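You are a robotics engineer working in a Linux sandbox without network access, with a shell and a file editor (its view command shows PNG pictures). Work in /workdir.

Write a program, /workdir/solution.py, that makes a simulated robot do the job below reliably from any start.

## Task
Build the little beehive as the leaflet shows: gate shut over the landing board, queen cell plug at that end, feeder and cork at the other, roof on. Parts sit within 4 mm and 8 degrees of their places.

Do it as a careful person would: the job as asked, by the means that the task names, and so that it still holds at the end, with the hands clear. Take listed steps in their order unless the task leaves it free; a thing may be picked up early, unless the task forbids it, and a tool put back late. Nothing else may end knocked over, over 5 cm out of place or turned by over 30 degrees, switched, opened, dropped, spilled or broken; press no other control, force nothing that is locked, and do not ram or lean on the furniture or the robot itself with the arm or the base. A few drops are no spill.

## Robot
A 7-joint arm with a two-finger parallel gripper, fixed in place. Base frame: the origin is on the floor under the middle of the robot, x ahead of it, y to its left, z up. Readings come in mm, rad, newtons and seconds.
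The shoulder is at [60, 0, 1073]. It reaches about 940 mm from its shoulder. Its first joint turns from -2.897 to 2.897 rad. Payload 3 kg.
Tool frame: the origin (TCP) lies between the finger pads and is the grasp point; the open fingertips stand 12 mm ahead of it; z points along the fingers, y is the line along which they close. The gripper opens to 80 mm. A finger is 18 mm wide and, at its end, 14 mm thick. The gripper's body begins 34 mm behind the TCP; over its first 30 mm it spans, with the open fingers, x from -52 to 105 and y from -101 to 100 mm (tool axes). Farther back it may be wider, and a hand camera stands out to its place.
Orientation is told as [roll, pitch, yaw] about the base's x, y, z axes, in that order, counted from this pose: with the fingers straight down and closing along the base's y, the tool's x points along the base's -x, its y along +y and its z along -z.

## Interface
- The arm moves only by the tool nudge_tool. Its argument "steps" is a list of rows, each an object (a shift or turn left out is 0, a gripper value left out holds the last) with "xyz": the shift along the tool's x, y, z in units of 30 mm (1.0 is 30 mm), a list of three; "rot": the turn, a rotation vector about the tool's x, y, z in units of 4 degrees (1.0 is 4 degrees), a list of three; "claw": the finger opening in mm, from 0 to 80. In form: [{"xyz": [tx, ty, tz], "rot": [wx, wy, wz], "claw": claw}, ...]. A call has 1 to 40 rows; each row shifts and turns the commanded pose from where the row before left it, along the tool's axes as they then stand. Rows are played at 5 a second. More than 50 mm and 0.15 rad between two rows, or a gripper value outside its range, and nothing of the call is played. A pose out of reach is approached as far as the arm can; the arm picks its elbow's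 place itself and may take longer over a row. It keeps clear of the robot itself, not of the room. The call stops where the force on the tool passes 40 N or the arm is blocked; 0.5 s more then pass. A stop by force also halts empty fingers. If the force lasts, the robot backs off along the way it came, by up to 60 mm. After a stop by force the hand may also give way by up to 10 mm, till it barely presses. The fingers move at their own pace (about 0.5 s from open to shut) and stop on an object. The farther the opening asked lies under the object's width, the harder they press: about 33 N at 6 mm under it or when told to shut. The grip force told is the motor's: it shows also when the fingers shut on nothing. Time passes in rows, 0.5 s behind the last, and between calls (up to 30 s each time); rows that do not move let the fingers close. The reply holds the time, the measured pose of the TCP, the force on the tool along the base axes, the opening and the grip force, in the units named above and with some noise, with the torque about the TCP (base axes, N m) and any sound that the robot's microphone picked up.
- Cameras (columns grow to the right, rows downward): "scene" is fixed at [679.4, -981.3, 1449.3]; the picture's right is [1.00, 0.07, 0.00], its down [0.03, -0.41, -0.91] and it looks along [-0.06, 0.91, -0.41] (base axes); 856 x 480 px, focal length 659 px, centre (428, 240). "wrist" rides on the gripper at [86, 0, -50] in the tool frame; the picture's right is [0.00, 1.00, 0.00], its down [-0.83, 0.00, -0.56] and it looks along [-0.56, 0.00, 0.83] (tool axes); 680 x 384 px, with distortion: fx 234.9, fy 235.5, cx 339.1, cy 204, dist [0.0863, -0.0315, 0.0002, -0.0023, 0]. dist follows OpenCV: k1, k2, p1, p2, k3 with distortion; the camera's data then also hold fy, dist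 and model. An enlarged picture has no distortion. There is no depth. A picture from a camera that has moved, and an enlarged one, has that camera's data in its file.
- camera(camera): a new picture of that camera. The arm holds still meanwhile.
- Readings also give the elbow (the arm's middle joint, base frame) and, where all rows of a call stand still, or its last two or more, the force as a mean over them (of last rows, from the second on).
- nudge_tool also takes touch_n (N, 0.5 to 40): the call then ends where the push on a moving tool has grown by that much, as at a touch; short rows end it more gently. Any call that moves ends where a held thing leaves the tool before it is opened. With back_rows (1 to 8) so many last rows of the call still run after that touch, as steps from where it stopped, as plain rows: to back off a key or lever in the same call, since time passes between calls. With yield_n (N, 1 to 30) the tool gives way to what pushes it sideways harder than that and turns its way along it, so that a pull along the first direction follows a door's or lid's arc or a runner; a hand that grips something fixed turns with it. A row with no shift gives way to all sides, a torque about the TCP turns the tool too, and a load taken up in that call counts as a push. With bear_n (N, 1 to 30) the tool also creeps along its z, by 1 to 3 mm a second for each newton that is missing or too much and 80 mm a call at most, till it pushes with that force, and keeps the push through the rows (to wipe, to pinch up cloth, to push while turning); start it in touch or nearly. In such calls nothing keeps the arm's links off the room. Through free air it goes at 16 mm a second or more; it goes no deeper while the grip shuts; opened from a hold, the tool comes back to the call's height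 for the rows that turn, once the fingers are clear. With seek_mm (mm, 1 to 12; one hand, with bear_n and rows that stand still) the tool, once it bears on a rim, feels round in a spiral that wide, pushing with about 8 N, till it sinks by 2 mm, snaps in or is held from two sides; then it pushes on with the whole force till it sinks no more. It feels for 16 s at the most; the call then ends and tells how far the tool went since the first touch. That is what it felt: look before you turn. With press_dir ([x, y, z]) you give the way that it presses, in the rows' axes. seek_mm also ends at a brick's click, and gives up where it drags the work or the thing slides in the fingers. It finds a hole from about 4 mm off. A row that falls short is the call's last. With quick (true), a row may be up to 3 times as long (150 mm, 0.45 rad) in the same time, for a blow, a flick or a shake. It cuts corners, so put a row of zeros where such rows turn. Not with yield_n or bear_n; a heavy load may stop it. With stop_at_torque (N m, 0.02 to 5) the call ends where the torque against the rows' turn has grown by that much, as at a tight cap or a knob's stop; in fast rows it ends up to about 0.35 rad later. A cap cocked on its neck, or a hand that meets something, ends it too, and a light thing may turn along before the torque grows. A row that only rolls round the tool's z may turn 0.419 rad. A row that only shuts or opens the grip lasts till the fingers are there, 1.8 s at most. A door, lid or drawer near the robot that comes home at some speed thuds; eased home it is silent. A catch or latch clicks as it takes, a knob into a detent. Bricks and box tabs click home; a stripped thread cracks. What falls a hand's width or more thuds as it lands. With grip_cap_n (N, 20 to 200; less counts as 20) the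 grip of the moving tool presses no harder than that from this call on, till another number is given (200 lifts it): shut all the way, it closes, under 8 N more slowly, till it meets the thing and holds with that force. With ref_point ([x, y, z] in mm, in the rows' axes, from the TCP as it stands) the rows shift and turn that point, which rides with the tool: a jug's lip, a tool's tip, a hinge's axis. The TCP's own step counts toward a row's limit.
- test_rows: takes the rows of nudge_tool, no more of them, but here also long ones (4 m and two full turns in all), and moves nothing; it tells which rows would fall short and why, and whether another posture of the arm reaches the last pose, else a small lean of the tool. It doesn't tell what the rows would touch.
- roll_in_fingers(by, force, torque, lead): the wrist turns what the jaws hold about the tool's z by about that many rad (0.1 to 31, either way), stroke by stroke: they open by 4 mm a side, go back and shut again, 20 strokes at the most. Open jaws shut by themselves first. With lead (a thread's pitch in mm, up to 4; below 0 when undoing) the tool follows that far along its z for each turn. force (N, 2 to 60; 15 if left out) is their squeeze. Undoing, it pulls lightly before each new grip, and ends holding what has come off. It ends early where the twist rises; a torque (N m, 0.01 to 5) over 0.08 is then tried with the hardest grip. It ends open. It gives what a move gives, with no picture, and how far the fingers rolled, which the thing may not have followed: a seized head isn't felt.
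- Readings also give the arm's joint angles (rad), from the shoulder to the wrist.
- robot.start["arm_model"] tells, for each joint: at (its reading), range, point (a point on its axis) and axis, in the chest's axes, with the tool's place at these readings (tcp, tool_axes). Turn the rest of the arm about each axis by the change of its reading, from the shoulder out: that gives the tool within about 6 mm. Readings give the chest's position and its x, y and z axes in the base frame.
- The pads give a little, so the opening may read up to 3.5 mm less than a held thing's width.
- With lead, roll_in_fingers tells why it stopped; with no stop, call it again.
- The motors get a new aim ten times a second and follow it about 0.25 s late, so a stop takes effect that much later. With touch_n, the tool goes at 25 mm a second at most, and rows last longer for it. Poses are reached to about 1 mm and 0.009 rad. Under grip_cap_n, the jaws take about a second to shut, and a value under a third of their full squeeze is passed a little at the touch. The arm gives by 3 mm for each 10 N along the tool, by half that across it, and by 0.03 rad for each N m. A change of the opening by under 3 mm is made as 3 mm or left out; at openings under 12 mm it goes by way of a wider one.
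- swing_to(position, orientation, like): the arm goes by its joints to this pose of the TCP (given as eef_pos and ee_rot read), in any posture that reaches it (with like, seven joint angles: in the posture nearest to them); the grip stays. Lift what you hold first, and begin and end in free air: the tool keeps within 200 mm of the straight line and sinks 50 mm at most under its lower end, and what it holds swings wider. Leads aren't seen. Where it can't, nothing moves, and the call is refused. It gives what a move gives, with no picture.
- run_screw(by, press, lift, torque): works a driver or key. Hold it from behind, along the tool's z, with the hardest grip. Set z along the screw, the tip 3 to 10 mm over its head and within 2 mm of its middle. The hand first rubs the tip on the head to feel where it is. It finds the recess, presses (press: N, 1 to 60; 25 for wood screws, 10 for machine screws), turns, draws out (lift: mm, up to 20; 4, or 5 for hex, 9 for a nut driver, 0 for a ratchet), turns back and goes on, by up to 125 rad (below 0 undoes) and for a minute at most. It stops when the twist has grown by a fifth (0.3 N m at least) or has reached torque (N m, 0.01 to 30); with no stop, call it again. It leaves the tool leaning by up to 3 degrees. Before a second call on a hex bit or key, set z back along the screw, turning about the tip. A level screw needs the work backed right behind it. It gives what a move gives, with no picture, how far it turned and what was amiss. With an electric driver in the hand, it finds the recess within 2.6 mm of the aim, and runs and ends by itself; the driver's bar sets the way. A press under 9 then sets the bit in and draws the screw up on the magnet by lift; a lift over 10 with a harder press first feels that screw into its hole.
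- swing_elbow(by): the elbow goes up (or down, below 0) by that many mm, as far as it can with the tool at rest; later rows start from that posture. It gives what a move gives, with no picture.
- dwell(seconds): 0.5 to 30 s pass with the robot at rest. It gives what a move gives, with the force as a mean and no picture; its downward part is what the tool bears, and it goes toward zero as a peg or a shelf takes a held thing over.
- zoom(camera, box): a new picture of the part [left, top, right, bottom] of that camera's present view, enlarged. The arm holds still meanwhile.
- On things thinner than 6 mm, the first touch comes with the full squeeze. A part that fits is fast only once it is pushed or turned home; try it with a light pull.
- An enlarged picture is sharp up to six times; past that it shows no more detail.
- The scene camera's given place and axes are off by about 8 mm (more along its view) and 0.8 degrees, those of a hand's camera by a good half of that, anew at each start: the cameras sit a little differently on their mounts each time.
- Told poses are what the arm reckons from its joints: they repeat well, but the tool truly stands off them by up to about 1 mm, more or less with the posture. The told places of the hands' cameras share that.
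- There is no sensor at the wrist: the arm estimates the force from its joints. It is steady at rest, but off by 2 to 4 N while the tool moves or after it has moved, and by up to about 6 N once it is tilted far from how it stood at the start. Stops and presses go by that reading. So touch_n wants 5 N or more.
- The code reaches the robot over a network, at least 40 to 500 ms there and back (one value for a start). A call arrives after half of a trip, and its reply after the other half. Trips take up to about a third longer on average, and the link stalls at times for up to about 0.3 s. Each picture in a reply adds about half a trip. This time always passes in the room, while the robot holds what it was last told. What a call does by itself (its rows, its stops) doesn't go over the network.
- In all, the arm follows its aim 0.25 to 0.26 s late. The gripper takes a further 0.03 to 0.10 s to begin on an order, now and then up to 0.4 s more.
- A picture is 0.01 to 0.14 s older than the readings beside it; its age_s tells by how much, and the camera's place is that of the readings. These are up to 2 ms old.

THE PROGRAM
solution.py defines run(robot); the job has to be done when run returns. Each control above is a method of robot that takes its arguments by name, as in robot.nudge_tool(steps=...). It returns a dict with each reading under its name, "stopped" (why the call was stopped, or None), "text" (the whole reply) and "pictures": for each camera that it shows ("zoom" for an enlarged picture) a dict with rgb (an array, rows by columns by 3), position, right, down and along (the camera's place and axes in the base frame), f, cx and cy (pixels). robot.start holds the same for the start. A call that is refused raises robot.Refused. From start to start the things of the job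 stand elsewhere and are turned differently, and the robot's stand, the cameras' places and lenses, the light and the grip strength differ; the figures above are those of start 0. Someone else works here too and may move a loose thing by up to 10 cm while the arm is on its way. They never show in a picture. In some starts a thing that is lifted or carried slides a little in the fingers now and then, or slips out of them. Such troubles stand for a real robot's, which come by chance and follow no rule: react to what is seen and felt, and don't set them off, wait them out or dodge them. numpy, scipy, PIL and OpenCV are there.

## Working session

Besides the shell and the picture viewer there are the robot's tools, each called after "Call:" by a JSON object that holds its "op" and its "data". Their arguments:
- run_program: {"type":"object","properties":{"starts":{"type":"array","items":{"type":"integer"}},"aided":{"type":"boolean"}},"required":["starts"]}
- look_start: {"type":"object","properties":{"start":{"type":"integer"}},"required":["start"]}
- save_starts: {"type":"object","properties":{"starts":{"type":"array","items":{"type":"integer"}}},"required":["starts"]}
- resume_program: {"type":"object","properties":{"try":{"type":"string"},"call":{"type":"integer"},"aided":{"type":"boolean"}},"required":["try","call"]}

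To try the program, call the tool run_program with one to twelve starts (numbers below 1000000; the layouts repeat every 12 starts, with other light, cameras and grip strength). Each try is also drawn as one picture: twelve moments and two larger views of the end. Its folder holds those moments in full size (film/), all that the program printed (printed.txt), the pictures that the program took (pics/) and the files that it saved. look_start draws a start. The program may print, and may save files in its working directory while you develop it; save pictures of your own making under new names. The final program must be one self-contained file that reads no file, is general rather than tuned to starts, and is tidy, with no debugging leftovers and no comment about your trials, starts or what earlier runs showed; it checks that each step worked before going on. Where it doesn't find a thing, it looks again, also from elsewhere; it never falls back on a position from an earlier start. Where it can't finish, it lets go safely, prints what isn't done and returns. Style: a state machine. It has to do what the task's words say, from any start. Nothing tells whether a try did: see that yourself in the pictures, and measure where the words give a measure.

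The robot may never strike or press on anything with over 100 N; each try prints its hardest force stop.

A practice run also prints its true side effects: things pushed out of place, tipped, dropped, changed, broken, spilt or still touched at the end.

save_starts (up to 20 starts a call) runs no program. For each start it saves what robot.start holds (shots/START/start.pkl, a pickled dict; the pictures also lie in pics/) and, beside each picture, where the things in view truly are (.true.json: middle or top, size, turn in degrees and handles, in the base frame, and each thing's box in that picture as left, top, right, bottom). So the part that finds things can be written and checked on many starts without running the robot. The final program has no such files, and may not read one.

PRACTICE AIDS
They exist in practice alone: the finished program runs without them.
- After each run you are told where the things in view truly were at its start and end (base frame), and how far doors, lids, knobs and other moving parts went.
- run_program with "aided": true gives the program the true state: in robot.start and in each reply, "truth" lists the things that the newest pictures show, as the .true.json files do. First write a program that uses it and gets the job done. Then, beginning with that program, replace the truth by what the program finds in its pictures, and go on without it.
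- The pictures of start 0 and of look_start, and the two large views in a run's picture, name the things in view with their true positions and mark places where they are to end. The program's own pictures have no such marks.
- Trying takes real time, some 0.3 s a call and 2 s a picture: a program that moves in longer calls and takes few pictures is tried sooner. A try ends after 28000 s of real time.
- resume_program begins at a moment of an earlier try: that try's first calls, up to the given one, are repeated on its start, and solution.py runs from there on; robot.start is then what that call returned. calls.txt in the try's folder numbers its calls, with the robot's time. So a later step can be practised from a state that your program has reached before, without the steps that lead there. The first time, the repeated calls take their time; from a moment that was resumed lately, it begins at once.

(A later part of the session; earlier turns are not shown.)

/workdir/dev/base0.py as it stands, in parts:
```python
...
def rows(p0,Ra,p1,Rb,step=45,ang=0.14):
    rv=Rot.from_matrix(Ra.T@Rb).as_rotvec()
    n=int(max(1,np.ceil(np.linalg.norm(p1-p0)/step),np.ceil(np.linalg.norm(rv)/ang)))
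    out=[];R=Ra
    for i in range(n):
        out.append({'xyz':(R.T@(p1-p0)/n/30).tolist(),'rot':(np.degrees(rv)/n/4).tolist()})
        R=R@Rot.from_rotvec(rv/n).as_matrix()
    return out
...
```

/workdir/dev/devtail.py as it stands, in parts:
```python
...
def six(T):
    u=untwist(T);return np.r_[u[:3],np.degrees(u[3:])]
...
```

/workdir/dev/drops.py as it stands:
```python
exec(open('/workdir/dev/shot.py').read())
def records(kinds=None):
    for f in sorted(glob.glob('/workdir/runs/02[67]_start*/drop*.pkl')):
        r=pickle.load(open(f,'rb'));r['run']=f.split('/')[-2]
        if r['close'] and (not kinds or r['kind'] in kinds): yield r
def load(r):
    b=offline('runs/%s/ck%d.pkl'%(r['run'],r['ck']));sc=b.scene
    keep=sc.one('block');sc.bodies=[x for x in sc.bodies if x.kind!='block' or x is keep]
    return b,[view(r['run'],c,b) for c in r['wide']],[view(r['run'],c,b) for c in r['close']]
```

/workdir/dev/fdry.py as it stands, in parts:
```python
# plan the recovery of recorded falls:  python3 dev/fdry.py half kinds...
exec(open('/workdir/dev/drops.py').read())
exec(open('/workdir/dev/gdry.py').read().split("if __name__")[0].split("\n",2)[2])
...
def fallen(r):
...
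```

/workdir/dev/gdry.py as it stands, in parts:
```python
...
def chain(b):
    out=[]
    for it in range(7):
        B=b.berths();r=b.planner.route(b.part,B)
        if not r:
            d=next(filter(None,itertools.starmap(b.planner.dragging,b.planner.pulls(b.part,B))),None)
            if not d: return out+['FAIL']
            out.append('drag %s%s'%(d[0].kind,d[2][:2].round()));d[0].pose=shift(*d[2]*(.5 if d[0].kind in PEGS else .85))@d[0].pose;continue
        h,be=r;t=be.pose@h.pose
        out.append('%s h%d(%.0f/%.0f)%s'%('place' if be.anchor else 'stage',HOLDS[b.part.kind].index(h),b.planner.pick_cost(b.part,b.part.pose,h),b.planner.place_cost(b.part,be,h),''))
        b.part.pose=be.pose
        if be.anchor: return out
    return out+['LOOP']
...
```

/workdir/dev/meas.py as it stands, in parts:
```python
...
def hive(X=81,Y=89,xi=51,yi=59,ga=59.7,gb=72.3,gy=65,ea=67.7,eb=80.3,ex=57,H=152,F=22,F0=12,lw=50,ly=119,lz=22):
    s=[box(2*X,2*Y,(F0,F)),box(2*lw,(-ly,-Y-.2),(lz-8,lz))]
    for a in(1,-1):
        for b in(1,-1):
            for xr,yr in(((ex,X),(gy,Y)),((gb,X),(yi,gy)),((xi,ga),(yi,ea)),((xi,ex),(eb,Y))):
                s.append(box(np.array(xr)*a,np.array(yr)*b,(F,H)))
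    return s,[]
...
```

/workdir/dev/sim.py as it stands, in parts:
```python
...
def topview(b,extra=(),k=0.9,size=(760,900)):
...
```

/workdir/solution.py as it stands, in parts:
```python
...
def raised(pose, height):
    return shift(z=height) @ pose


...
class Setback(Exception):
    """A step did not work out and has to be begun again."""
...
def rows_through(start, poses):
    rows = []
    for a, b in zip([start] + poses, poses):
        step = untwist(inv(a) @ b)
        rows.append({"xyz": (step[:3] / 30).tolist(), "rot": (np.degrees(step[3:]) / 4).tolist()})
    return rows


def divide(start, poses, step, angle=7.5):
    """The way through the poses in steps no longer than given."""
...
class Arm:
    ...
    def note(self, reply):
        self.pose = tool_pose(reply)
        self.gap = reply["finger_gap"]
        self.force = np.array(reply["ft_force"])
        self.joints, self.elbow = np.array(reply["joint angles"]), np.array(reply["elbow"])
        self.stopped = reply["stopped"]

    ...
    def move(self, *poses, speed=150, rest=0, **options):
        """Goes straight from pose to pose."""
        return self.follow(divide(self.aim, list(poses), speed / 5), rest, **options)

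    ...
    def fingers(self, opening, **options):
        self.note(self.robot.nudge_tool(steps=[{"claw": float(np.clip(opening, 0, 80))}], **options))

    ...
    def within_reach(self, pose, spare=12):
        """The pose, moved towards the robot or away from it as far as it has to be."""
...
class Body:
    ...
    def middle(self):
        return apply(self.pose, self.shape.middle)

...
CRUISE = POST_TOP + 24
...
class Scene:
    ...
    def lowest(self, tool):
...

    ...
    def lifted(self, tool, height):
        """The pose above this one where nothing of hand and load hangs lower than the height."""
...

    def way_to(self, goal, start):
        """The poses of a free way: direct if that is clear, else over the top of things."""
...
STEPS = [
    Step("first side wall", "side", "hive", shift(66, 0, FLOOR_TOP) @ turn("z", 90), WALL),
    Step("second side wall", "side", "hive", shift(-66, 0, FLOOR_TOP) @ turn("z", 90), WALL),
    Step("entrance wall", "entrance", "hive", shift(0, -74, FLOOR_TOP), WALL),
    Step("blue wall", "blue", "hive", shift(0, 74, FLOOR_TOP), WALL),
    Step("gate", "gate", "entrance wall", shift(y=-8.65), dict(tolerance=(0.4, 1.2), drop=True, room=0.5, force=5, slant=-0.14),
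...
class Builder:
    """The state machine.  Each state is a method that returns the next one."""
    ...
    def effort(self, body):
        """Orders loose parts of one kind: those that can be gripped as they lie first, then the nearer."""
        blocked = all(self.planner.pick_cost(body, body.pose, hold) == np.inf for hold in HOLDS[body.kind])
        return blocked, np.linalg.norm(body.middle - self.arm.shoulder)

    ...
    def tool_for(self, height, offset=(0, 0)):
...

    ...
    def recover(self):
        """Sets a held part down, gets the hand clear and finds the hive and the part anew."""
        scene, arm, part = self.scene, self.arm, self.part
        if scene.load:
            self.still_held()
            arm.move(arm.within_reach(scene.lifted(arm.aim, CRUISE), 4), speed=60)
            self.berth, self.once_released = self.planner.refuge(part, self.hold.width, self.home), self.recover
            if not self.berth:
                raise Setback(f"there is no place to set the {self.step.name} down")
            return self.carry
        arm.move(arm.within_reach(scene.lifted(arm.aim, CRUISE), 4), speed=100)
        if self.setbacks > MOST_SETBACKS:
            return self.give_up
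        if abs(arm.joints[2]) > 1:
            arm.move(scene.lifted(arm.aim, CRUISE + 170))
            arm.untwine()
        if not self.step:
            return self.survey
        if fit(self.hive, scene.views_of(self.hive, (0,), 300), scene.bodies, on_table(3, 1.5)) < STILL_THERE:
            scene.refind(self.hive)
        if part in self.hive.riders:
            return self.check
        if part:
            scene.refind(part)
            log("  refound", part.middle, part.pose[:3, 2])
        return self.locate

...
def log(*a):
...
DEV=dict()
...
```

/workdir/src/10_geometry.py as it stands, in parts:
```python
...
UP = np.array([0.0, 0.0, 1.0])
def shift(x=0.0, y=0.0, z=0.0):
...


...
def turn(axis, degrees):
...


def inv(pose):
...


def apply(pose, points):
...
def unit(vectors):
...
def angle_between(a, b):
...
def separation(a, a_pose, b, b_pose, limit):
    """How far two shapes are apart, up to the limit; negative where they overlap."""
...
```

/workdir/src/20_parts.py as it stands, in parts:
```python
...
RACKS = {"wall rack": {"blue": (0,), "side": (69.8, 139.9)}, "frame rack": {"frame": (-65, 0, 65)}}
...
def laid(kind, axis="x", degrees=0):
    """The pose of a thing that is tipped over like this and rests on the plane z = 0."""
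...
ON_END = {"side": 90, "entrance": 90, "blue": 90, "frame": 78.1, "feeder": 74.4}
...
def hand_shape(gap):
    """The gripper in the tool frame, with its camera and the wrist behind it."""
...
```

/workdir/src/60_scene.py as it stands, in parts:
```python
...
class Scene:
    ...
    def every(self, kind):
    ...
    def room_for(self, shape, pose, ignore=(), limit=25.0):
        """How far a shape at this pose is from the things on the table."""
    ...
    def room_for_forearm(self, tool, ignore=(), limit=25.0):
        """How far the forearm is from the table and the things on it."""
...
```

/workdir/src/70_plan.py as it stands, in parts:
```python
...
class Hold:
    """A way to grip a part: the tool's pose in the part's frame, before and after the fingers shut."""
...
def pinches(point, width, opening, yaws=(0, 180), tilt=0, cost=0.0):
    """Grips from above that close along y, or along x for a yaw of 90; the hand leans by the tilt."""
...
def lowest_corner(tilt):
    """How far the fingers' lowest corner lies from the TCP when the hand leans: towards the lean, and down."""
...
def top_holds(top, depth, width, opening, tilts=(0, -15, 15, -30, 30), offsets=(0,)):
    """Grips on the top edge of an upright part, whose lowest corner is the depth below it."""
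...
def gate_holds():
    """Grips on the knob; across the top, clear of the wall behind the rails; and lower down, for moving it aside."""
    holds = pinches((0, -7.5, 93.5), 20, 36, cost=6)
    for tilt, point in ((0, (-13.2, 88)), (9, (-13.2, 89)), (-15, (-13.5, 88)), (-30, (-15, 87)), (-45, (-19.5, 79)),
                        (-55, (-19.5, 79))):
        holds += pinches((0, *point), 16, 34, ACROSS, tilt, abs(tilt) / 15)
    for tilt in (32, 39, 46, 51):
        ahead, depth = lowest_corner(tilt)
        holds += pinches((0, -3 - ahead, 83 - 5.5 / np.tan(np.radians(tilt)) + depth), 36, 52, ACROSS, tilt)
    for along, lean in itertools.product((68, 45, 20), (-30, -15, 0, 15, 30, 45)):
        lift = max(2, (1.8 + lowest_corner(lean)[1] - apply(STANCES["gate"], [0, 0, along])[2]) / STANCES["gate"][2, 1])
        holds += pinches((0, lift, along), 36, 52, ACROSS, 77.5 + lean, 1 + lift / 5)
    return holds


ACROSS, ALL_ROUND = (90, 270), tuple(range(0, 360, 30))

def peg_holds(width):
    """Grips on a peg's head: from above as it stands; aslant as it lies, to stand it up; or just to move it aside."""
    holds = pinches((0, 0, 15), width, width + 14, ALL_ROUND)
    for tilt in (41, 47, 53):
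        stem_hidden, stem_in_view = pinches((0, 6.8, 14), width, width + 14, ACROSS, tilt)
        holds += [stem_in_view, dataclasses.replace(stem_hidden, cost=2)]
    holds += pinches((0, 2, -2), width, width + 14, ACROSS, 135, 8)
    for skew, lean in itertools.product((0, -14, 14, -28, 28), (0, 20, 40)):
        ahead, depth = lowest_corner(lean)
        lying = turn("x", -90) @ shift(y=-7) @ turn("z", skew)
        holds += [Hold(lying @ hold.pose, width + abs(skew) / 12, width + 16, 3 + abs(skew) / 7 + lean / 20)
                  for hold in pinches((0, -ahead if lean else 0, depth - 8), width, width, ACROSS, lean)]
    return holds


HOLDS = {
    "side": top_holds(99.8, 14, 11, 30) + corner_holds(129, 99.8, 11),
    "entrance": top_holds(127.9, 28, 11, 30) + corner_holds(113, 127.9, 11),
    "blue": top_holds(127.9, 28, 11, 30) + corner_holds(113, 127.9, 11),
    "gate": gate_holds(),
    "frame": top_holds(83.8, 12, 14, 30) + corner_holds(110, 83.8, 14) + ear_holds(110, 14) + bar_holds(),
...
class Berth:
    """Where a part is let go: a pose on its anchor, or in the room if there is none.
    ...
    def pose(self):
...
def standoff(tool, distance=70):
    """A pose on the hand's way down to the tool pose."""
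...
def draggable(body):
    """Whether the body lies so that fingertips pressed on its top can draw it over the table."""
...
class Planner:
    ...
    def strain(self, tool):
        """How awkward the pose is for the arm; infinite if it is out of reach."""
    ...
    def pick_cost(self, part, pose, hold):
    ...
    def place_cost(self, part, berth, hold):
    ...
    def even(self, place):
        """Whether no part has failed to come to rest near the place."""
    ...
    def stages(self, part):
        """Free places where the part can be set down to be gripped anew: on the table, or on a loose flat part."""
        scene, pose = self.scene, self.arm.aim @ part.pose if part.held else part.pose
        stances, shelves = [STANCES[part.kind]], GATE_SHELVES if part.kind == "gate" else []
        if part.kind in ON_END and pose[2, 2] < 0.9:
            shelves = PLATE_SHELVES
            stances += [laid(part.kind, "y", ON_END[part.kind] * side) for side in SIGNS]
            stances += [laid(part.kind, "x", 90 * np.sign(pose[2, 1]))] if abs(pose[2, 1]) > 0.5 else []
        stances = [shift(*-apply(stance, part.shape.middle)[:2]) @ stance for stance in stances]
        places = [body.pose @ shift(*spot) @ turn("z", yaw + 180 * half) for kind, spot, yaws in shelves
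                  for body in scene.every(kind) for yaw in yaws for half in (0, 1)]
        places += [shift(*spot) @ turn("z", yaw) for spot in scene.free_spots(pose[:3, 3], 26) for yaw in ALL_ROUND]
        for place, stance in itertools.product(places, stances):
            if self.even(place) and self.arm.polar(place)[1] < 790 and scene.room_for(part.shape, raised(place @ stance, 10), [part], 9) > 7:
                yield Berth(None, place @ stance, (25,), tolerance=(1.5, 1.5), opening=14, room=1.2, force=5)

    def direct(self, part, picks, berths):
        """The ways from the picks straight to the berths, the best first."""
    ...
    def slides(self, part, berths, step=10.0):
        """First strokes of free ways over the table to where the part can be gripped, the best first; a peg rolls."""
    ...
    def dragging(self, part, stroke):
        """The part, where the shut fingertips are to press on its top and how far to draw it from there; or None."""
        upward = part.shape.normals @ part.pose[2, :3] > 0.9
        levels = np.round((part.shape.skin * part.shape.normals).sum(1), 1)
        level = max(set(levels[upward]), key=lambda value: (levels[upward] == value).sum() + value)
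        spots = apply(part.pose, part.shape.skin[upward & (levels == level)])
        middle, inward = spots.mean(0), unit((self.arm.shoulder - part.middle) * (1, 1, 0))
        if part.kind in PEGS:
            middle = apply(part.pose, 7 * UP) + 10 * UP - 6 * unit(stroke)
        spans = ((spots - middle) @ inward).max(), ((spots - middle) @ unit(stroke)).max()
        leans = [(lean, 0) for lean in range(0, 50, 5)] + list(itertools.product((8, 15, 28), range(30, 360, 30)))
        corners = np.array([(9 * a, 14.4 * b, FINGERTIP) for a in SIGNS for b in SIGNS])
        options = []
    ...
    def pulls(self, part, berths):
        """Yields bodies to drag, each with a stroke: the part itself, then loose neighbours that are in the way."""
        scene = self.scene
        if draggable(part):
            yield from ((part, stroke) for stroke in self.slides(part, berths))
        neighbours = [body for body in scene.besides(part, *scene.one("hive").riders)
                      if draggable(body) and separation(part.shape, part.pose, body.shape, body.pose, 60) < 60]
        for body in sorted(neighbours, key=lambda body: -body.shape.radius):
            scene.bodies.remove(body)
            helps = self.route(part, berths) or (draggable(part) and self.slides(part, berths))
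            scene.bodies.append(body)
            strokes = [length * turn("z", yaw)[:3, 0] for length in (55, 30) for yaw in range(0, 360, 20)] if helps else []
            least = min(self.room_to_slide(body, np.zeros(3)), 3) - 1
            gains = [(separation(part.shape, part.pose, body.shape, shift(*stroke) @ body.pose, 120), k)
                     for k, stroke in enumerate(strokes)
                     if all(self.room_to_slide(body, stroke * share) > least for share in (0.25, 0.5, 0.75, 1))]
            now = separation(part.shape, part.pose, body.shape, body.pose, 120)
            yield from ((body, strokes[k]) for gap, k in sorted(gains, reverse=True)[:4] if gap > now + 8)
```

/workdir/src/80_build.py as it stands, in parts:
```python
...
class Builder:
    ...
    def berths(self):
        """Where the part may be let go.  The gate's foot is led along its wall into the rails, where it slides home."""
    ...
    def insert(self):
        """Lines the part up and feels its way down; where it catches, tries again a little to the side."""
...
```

View /tmp/m.png

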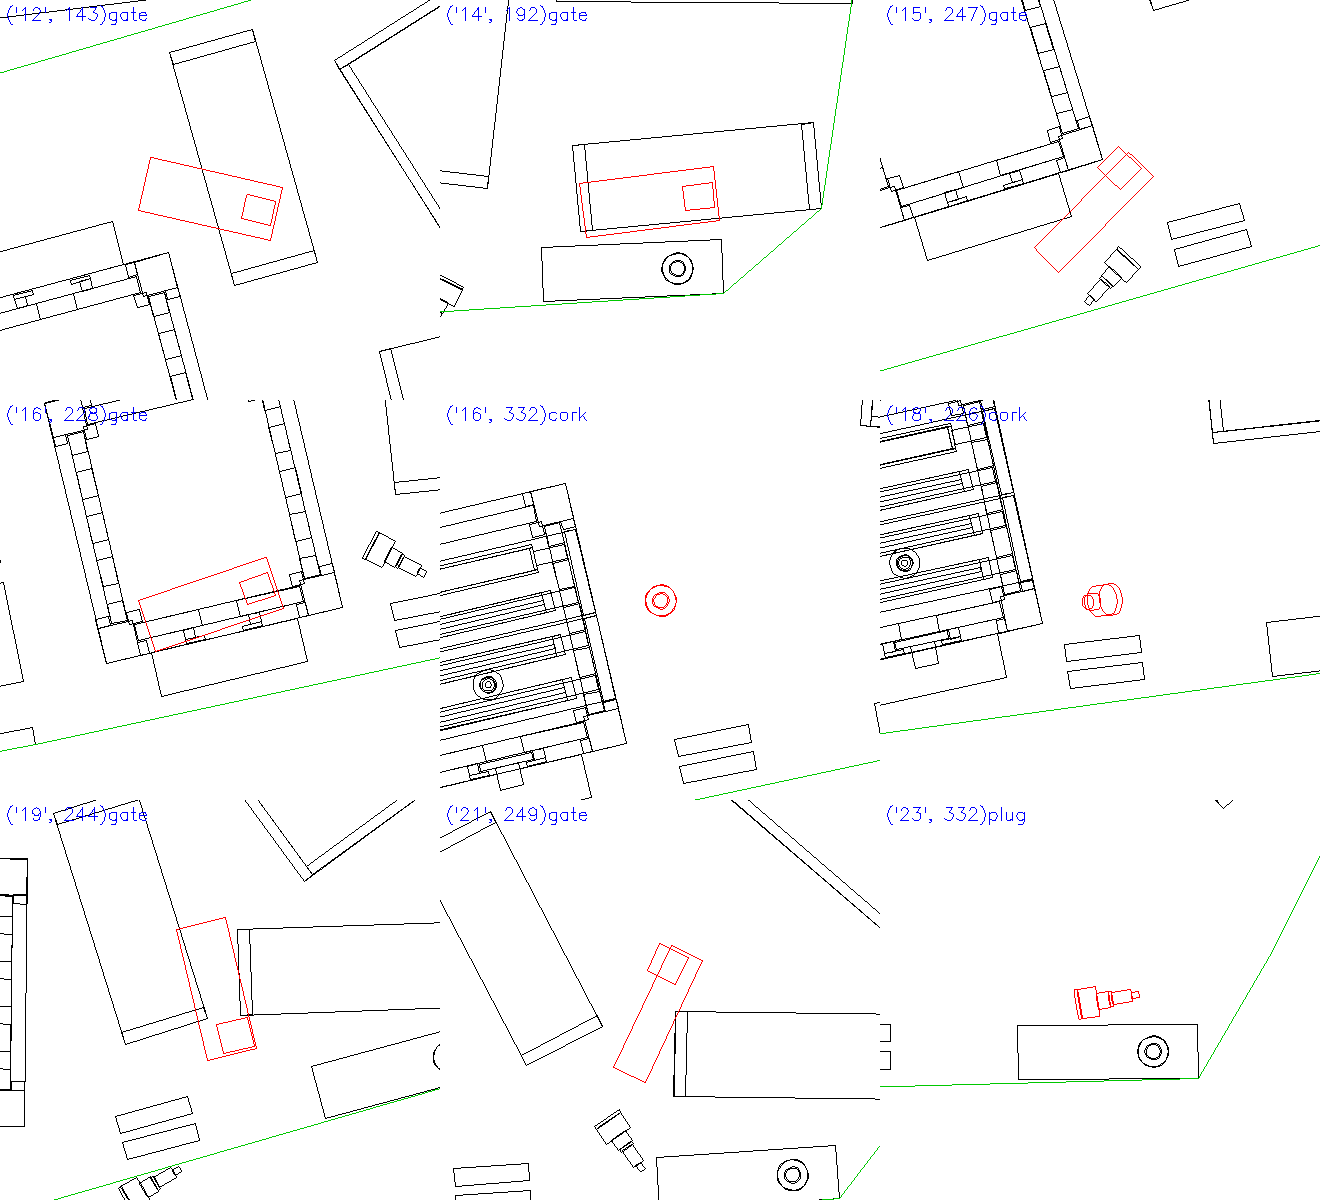

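```bash
cd /workdir; export OMP_NUM_THREADS=1; cat > /tmp/e.py <<'E'
import sys; sys.path.insert(0,'/workdir/dev'); from ed import sub
sub('70_','''    """Grips on the knob; across the top, clear of the wall behind the rails; and lower down, for moving it aside."""''',
'''    """Grips on the knob; across the top, clear of the wall behind the rails; and others for moving it aside."""''')
sub('70_','''        holds += pinches((0, lift, along), 36, 52, ACROSS, 77.5 + lean, 1 + lift / 5)
''','''        holds += pinches((0, lift, along), 36, 52, ACROSS, 77.5 + lean, 1 + lift / 5)
    for (yaws, width), lean in itertools.product(((ACROSS, 16), ((0, 180), 20)), (0, -15, 15, -30, 30)):
        knob_up = pinches((0, 0, 4.3 + lowest_corner(lean)[1]), width, width + 16, yaws, lean, 8)
        holds += [Hold(shift(z=78) @ turn("x", 90) @ hold.pose, width, width + 16, 8) for hold in knob_up]
''')
sub('70_','''    holds += pinches((0, 2, -2), width, width + 14, ACROSS, 135, 8)
''','''    holds += [Hold(turn("z", yaw) @ hold.pose, width, width + 14, hold.cost + 4)
              for hold in top_holds(14, 11.5, width, width, (20, 35)) for yaw in ALL_ROUND]
    holds += pinches((0, 2, -2), width, width + 14, ACROSS, 135, 8)
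''')
sub('70_','''            stances += [laid(part.kind, "x", 90 * np.sign(pose[2, 1]))] if abs(pose[2, 1]) > 0.5 else []
''','''        if part.kind in ON_END and abs(pose[2, 1]) > 0.5 or part.kind == "gate" and pose[2, 1] < -0.5:
            stances += [laid(part.kind, "x", 90 * np.sign(pose[2, 1]))]
''')
sub('70_','''        upward = part.shape.normals @ part.pose[2, :3] > 0.9
''','''        upward = part.shape.normals @ part.pose[2, :3]
        upward = upward > upward.max() - 0.05
''')
sub('70_','''        if draggable(part):
            yield from ((part, stroke) for stroke in self.slides(part, berths))
''','''        if draggable(part):
            yield from ((part, stroke) for stroke in self.slides(part, berths))
        elif part.kind == "gate" and abs(part.pose[2, 0]) > 0.4:
            yield from ((part, 30 * side * unit(part.pose[:3, 1] * (1, 1, 0))) for side in (-1, 1))
''')
sub('70_','''        """Yields bodies to drag, each with a stroke: the part itself, then loose neighbours that are in the way."""''',
'''        """Yields bodies to drag, each with a stroke: the part itself, to move or topple it, then neighbours in the way."""''')
E
python3 /tmp/e.py; (timeout 570 python3 dev/fdry.py 0 gate plug cork > /tmp/a.txt 2>&1 & timeout 570 python3 dev/fdry.py 1 gate plug cork > /tmp/b.txt 2>&1; wait); cat /tmp/a.txt /tmp/b.txt | sort -k3,3 | cut -c1-190
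```

```text
start14 285 cork r550 z10 up [0.   0.01 1.  ] room 4 FAIL 0s
start21 336 cork r572 z35 up [-0.  0.  1.] room -4 FAIL 1s
start12 143 gate r734 z25 up [-0.03 -1.    0.01] room -1 drag gate[-11.  -4.] drag gate[-11.  -4.] drag gate[11.  4.] drag gate[-11.  -4.] drag gate[11.  4.] drag gate[-11.  -4.] drag gate[1
start13 324 gate r440 z4 up [0.01 0.97 0.23] room 19 place h15(2/50) 0s
start14 192 gate r598 z25 up [-0.04 -1.    0.01] room -2 drag gate[7. 9.] drag gate[ 9. -7.] drag gate[-9.  7.] drag gate[ 9. -7.] drag gate[-9.  7.] drag gate[ 9. -7.] drag gate[-9.  7.] LO
start15 247 gate r545 z13 up [0.85 0.53 0.  ] room 1 FAIL 6s
start19 244 gate r649 z15 up [ 0.52 -0.85 -0.01] room -2 FAIL 32s
start21 249 gate r629 z12 up [0.85 0.53 0.  ] room -1 drag gate[16. 28.] drag gate[16. 28.] drag gate[16. 28.] drag gate[16. 28.] drag gate[16. 28.] drag gate[16. 28.] drag gate[16. 28.] LOO
start23 251 gate r611 z3 up [0.01 0.97 0.23] room 4 drag gate[-21.  15.] place h19(3/54) 4s
start14 255 plug r661 z7 up [-0.    0.97  0.24] room 25 stage h70(6/10) place h12(2/5) 8s
start15 325 plug r652 z8 up [-0.    0.97  0.23] room 25 place h14(2/6) 1s
start16 300 plug r692 z9 up [-0.  1. -0.] room 25 stage h69(4/10) place h16(2/6) 9s
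start18 194 plug r578 z7 up [0.   0.97 0.23] room 8 place h16(5/6) 0s
start20 282 plug r515 z9 up [-0.    1.   -0.01] room 19 place h12(5/7) 0s
```

```bash
cd /workdir; export OMP_NUM_THREADS=1; cat > /tmp/t1.py <<'E'
__name__='x'
exec(open('/workdir/dev/fdry.py').read())
import collections
ims=[]
for r in records(['gate','cork']):
    key=(r['run'][-2:],r['ck'])
    if key not in (('12',143),('14',285),('21',336),('14',192)): continue
    b=fallen(r);p=b.part;P=b.planner;sc=b.scene;H=HOLDS[p.kind]
    picks=[(h,P.pick_cost(p,p.pose,h)) for h in H if P.pick_cost(p,p.pose,h)<np.inf]
    print(key,[H.index(h) for h,_ in picks])
    ims.append(topview(b,[(p.shape,p.pose,(0,0,255),'')],k=.7,size=(480,700)))
    if p.kind=='gate':
        print(' onward',{H.index(h) for _,h,_ in P.direct(p,[(h,0) for h in H],b.berths())})
        st=list(P.stages(p));up=[s for s in st if s.pose[2,1]<-.5]
        print(len(st),len(up),collections.Counter(H.index(h) for s in up for h in H if P.pick_cost(p,s.pose,h)<np.inf))
        print(collections.Counter(H.index(h) for s in up for h,_ in picks if P.place_cost(p,s,h)<np.inf))
cv2.imwrite('/tmp/m.png',np.vstack([np.hstack(ims[:2]),np.hstack(ims[2:])]))
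for i,h in enumerate(HOLDS['gate'][:22]): print(i,six(h.pose)[:3].round(),h.pose[:3,2].round(2),h.pose[:3,0].round(1),h.width) if i%2==0 else 0
E
timeout 500 python3 /tmp/t1.py | sed 's/np.float64//g' | cut -c1-260 | tail -32
```

```text
('12', 143) [10, 12, 62, 63, 66, 67, 68, 69, 70, 71]
 onward {0, 1, 2, 3, 4, 5, 6, 7, 15, 17, 19}
229 106 Counter({68: 23, 69: 22, 59: 18, 63: 18, 70: 17, 62: 16, 73: 16, 58: 13, 61: 13, 71: 13, 72: 13, 60: 12, 66: 11, 12: 9, 76: 9, 75: 9, 65: 6, 64: 5, 67: 3, 74: 3, 13: 2, 77: 2, 10: 1})
Counter({68: 25, 69: 23, 63: 20, 70: 20, 62: 18, 71: 16, 66: 12, 12: 11, 67: 5, 10: 4})
('14', 192) [69, 71, 73, 75]
 onward {0, 1, 2, 3, 4, 5, 6, 7, 14, 15, 16, 17}
93 42 Counter({59: 13, 72: 13, 69: 12, 70: 12, 73: 12, 60: 10, 61: 10, 63: 10, 71: 10, 76: 10, 58: 9, 64: 9, 65: 9, 66: 9, 68: 9, 62: 8, 75: 6, 74: 6, 77: 6, 12: 5, 67: 5, 13: 3, 10: 2})
Counter({69: 12, 73: 12, 71: 11, 75: 6})
('14', 285) []
('21', 336) []
0 [ 0. -8. 94.] [ 0.  0. -1.] [-1.  0. -0.] 20
2 [  0. -13.  88.] [ 0.  0. -1.] [-0. -1. -0.] 16
4 [  0. -13.  89.] [-0.   -0.16 -0.99] [-0.  -1.   0.2] 16
6 [  0. -14.  88.] [ 0.    0.26 -0.97] [-0.  -1.  -0.3] 16
8 [  0. -15.  87.] [ 0.    0.5  -0.87] [-0.  -0.9 -0.5] 16
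10 [  0. -20.  79.] [ 0.    0.71 -0.71] [-0.  -0.7 -0.7] 16
12 [  0. -20.  79.] [ 0.    0.82 -0.57] [-0.  -0.6 -0.8] 16
14 [ 0. -4. 89.] [-0.   -0.53 -0.85] [-0.  -0.8  0.5] 36
16 [ 0. -2. 91.] [-0.   -0.63 -0.78] [-0.  -0.8  0.6] 36
18 [ 0. -1. 92.] [-0.   -0.72 -0.69] [-0.  -0.7  0.7] 36
20 [ 0.  1. 93.] [-0.   -0.78 -0.63] [-0.  -0.6  0.8] 36
```

View /tmp/m.png

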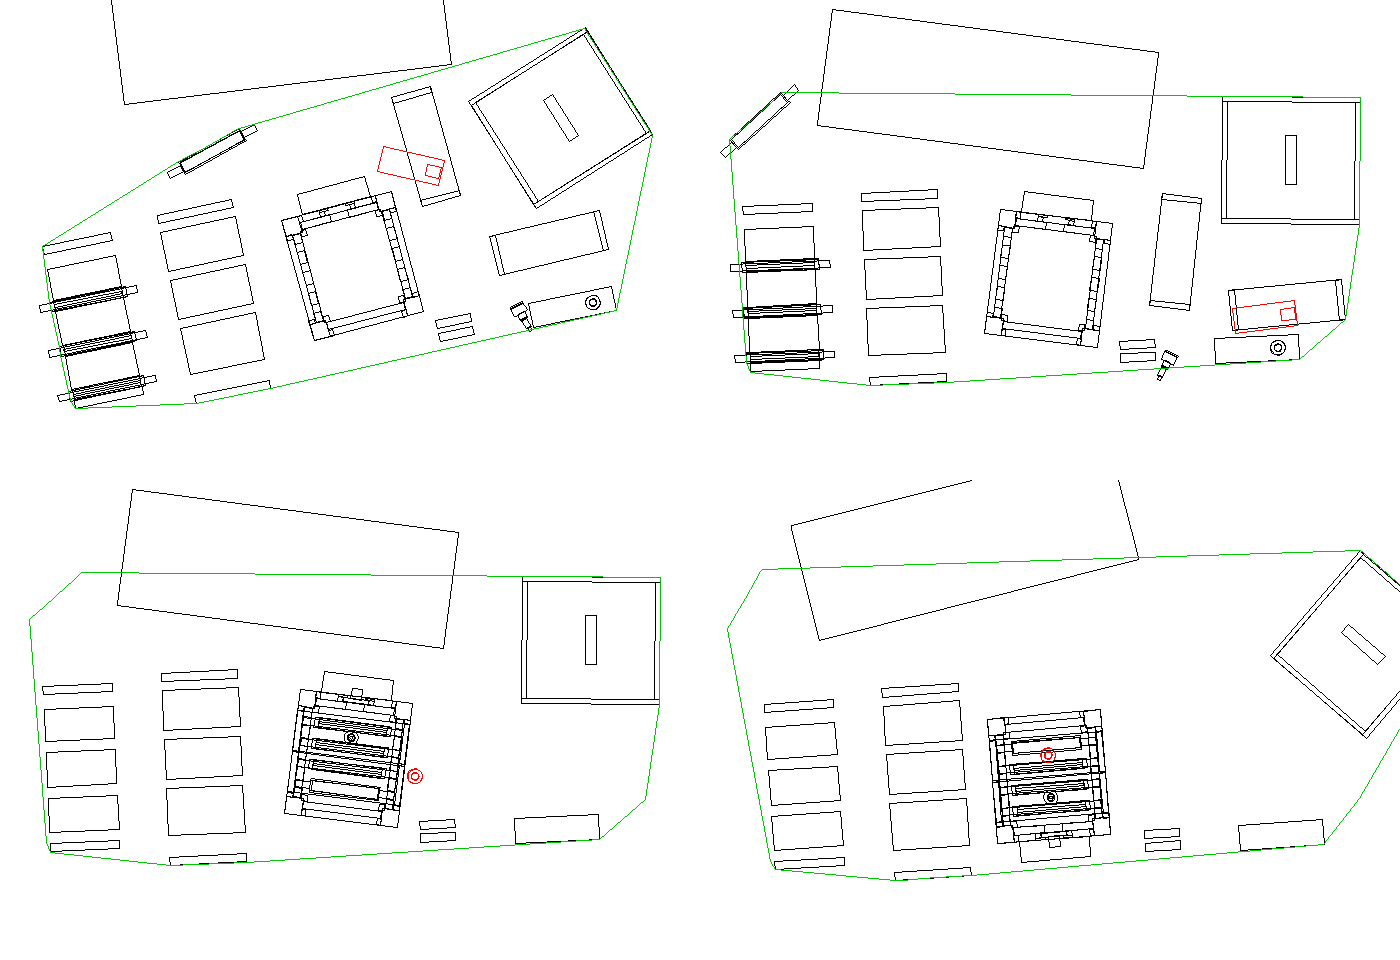

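```bash
cd /workdir; export OMP_NUM_THREADS=1; cat > /tmp/e.py <<'E'
import sys; sys.path.insert(0,'/workdir/dev'); from ed import sub
sub('70_','''        """Free places where the part can be set down to be gripped anew: on the table, or on a loose flat part."""
        scene, pose = self.scene, self.arm.aim @ part.pose if part.held else part.pose
''','''        """Free places where the part can be set down to be gripped anew: in a slot, on a flat thing or on the table."""
        scene, pose = self.scene, self.arm.aim @ part.pose if part.held else part.pose
        if part.kind == "gate" and pose[2, 1] < -0.5:
            for rack, slot, yaw in itertools.product(scene.every("wall rack"), RACKS["wall rack"]["side"], (0, 180)):
                place = rack.pose @ shift(y=slot) @ turn("z", yaw) @ shift(y=-3.1) @ laid("gate", "x", -19)
                if self.even(place):
                    yield Berth(None, place, (30,), tolerance=(1.5, 0.6), force=5)
''')
E
python3 /tmp/e.py; sed -i 's/for it in range(7):/for it in range(5):/' dev/gdry.py; (timeout 570 python3 dev/fdry.py 2 gate > /tmp/a.txt 2>&1 & timeout 570 python3 dev/fdry.py 2 plug cork > /tmp/b.txt 2>&1; wait); cat /tmp/a.txt /tmp/b.txt | sort -k3,3 | cut -c1-190
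```

```text
start14 285 cork r550 z10 up [0.   0.01 1.  ] room 4 FAIL 0s
start16 332 cork r610 z11 up [0. 0. 1.] room 25 place h37(8/4) 0s
start18 226 cork r585 z9 up [-0.    0.82  0.57] room 12 FAIL 0s
start19 339 cork r654 z9 up [-0.    0.58  0.82] room 10 FAIL 0s
start21 336 cork r572 z35 up [-0.  0.  1.] room -4 FAIL 1s
start22 577 cork r681 z34 up [0.   0.01 1.  ] room -4 FAIL 1s
start12 143 gate r734 z25 up [-0.03 -1.    0.01] room -1 stage h10(6/51) place h3(2/47) 3s
start13 324 gate r440 z4 up [0.01 0.97 0.23] room 19 place h15(2/50) 0s
start14 192 gate r598 z25 up [-0.04 -1.    0.01] room -2 stage h69(10/59) stage h10(6/51) place h3(1/47) 10s
start15 247 gate r545 z13 up [0.85 0.53 0.  ] room 1 FAIL 5s
start16 228 gate r505 z34 up [ 0.   -1.    0.01] room -5 drag plug[ 30. -11.] FAIL 184s
start19 244 gate r649 z15 up [ 0.52 -0.85 -0.01] room -2 drag cover[ 48. -41.] stage h72(10/71) stage h10(6/62) place h1(8/51) 26s
start21 249 gate r629 z12 up [0.85 0.53 0.  ] room -1 drag gate[16. 28.] drag gate[16. 28.] drag gate[16. 28.] drag gate[16. 28.] drag gate[16. 28.] LOOP 3s
start23 251 gate r611 z3 up [0.01 0.97 0.23] room 4 drag gate[-21.  15.] place h19(3/54) 3s
start14 255 plug r661 z7 up [-0.    0.97  0.24] room 25 stage h70(6/10) place h12(2/5) 8s
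start15 325 plug r652 z8 up [-0.    0.97  0.23] room 25 place h14(2/6) 0s
start16 300 plug r692 z9 up [-0.  1. -0.] room 25 stage h69(4/10) place h16(2/6) 9s
start18 194 plug r578 z7 up [0.   0.97 0.23] room 8 place h16(5/6) 0s
start20 282 plug r515 z9 up [-0.    1.   -0.01] room 19 place h12(5/7) 0s
start21 305 plug r522 z8 up [-0.    0.97  0.23] room 15 place h12(3/5) 0s
start23 332 plug r625 z9 up [-0.  1. -0.] room 4 FAIL 4s
```

```bash
cd /workdir; export OMP_NUM_THREADS=1; cat > /tmp/t1.py <<'E'
__name__='x'
exec(open('/workdir/dev/fdry.py').read())
for r in records(['plug','cork']):
    key=(r['run'][-2:],r['ck'])
    if key not in (('18',226),('19',339),('23',332)): continue
    b=fallen(r);p=b.part;P=b.planner;sc=b.scene;H=HOLDS[p.kind];rows=[]
    for i,h in enumerate(H):
        tool=p.pose@h.approach;hand=hand_shape(round(h.opening))
        if P.strain(tool)<np.inf:
            low=apply(tool,hand.points)[:,2].min()-sc.table;room=min(sc.room_for(hand,standoff(tool,d),[p]) for d in (0,15,40,70))
            rows.append((min(low,room),i,'tilt %.0f'%angle_between(tool[:3,2],-UP),'low %.1f room %.1f self %.1f fore %.0f'%(low,room,min(separation(hand,standoff(tool,d),p.shape,p.pose,9) for d in (0,15,40,70)),sc.room_for_forearm(tool,[p]))))
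    print(key,'hive',(apply(inv(b.hive.pose),p.middle)).round(),(inv(b.hive.pose)@p.pose)[:3,2].round(1))
    for x in sorted(rows,reverse=True)[:5]: print('  ',x[1:])
E
timeout 500 python3 /tmp/t1.py | sed 's/np.float64//g' | cut -c1-260 | tail -32
```

```text
('18', 226) hive [122. -82.  10.] [ 0.8 -0.1  0.6]
   (13, 'tilt 14', 'low 7.5 room -6.0 self 5.6 fore 25')
   (9, 'tilt 55', 'low -2.4 room -6.0 self 6.2 fore 25')
   (45, 'tilt 20', 'low 3.4 room -6.0 self 5.7 fore 25')
   (21, 'tilt 35', 'low -3.1 room -6.0 self 5.4 fore 25')
   (15, 'tilt 8', 'low 8.2 room -6.0 self 5.5 fore 25')
('19', 339) hive [103.  35.  10.] [0.5 0.3 0.8]
   (3, 'tilt 35', 'low -2.3 room -0.8 self 6.2 fore 25')
   (2, 'tilt 35', 'low -3.9 room 0.9 self 3.7 fore 25')
   (26, 'tilt 53', 'low -2.1 room -4.6 self 3.6 fore 25')
   (1, 'tilt 35', 'low -8.8 room 1.6 self 3.3 fore 25')
   (7, 'tilt 35', 'low -8.8 room -9.5 self 3.3 fore 25')
('23', 332) hive [-317.   15.   10.] [ 1.   0.3 -0. ]
   (99, 'tilt 0', 'low 1.6 room -0.4 self 7.0 fore 25')
   (94, 'tilt 20', 'low 1.1 room -12.0 self 4.8 fore 25')
   (95, 'tilt 20', 'low 1.1 room -13.6 self 5.0 fore 25')
   (92, 'tilt 0', 'low 1.1 room -13.9 self 5.4 fore 25')
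   (93, 'tilt 0', 'low 1.1 room -13.9 self 5.4 fore 25')
```

```bash
cd /workdir; export OMP_NUM_THREADS=1; cat > /tmp/e.py <<'E'
import sys; sys.path.insert(0,'/workdir/dev'); from ed import sub
sub('80_','''        """Orders loose parts of one kind: those that can be gripped as they lie first, then the nearer."""''',
'''        """Orders loose parts of one kind: first those that can be gripped, then the upright, then the nearer."""''')
sub('80_','''        return blocked, np.linalg.norm(body.middle - self.arm.shoulder)''','''        return blocked, body.pose[2, 2] < 0.9, np.linalg.norm(body.middle - self.arm.shoulder)''')
sub('80_','''            log("  refound", part.middle, part.pose[:3, 2])
        return self.locate''','''            log("  refound", part.kind, part.middle.round(), "up", part.pose[2, :3])
        self.part = None
        return self.locate''')
E
python3 /tmp/e.py; cat > dev/inject.py <<'E'
# dev: open the fingers once in mid-carry for some steps, then let the normal recovery run
_carry,_giveup=Builder.carry,Builder.give_up
def carry(self):
    if self.step.name not in DROPS: return _carry(self)
    DROPS.remove(self.step.name)
    sc,arm,part=self.scene,self.arm,self.part;robot=arm.robot
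    goal=arm.within_reach(sc.lifted(self.tool_for(self.berth.stops[0]),CRUISE-6),4)
    way=divide(arm.aim,sc.way_to(goal,arm.aim),34)
    k=min(len(way)-1,int(RNG.integers(*DEV.get('rows',(0,7)))))
    rows=rows_through(arm.aim,way[:k+1]);rows[k]['claw']=min(80,self.hold.width+10)
    arm.note(robot.nudge_tool(steps=rows));arm.aim=arm.pose
    log('INJECT',self.step.name,k,'of',len(way),'low %.0f'%sc.lowest(arm.aim))
    arm.move(arm.within_reach(sc.lifted(raised(arm.aim,60),CRUISE),4));arm.fingers(0)
    part.pose=inv(arm.pose)@way[k]@part.pose
    raise Setback('injected')
def give_up(self):
    log('GIVEUP',self.step and self.step.name,self.trouble)
    if not self.step or self.scene.load or self.step.kind in('side','blue','entrance'): return _giveup(self)
    STEPS[:]=[s for s in STEPS if s is not self.step and s.on!=self.step.name and s.kind!='roof']
    return self.choose
Builder.carry,Builder.give_up=carry,give_up
_run=run
def run(robot):
    global DROPS,RNG
    RNG=np.random.default_rng(int(robot.start['pictures']['wrist']['rgb'].sum()))
    DROPS={str(RNG.choice(n.split('|'))) for n in DEV['drops']};log(DROPS)
    _run(robot)
E
cat > inj <<'E'
#!/bin/sh
# ./inj RUN : what followed each injected drop
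for f in runs/$1*/log.txt; do echo "== $(basename $(dirname $f)) $(tail -1 $f | cut -c1-14)"; grep -E "INJECT|refound|SETBACK|GIVEUP|CHECKPOINT|route hold|  drag |STATE (press|shove|centre)" $f | python3 -c "
import sys,re
on=False;out=''
for l in sys.stdin:
    n=l.split()[0][1:];l=re.sub(r' +',' ',l.split(']',1)[1].strip()).replace('[ ','[')
    if l.startswith('INJECT'): on=True;out='['+n+'] '+l[7:];continue
    if l.startswith('SETBACK') and not on and 'injected' not in l: on=True;out='['+n+'] NOMINAL'
    if not on or 'injected' in l or 'slipped out' in l and 'NOMINAL' not in out: continue
    if l.startswith('CHECKPOINT'): print(' ',out+' OK');on=False
    elif l.startswith('GIVEUP'): print(' ',out+' **GIVEUP');on=False
    elif l.startswith('refound'): out+=' >found'+l[l.index('['):].replace('. ',' ').replace('.]',']')
    elif l.startswith('route'): out+=' >'+('stage' if 'berth None' in l else 'place')
    elif l.startswith('drag'): out+=' >drag'
    elif l.startswith('STATE'): out+=' >'+l.split()[1]
    else: out+=' !'+n+':'+l[8:].replace('the ','')[:34]
if on: print(' ',out+' ...')
"; done | cut -c1-${W:-330}
E
chmod +x inj; python3 dev/dry.py dev/L2/ck1002.pkl | cut -c1-120; ./mk "dict(setbacks=5,drops=['gate','first frame|second frame|third frame','feeder','first cover|second cover','queen cell plug','cork','roof'])"; cat dev/inject.py >> solution.py; python3 -m py_compile solution.py
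```

```text
gate 16.2s drag gate [-49.  51.   0.] [ 30.5 409.2 766.8   0.   -0.    0.3]
gate 14.1s drag gate [-39.  59.   0.] [ 38.4 400.4 766.8   0.   -0.    0.3]
gate 1.0s None hold 21 cost 5.2 57.6 [403.9  -0.5  -0.   93.4] [651.4   0.4   0.2 -58.5]
gate 0.2s hive hold 17 cost 3.2 51.5 [650.7   0.6   0.4 -58.6] [654.   -0.1  -0.6  -6.4]
feeder 1.7s None hold 41 cost 14.7 5.6 [877.1   0.1  -0.5 -74.7] [712.2  -0.   -0.   -8. ]
feeder 0.9s hive hold 1 cost 0.8 3.5 [712.2  -0.   -0.   -8. ] [534.2  -0.   -0.   82.1]
first cover 0.2s hive hold 2 cost 5.3 3.5 [644.6   0.    0.  129.8] [578.1   0.   -0.   85.2]
second cover 0.1s hive hold 28 cost 8.5 3.8 [676.4  -0.    0.3   9.4] [550.7  -0.2   0.3  79.4]
queen cell plug 7.4s None hold 98 cost 9.1 8.9 [471.8   0.    0.   84.3] [541.9   0.    0.   98.6]
queen cell plug 0.4s cover hold 12 cost 2.2 5.2 [562.7  -0.1   0.8   8.3] [596.8   0.7  -0.1  83.6]
cork 1.9s cover hold 3 cost 3.1 3.3 [570.9  -0.   -0.   36.6] [538.9  -0.   -0.   52.2]
roof 0.0s hive hold 2 cost 2.7 1.5 [813.3   0.1  -0.2  24.6] [567.9   0.2  -0.   82.6]
2389 solution.py
```

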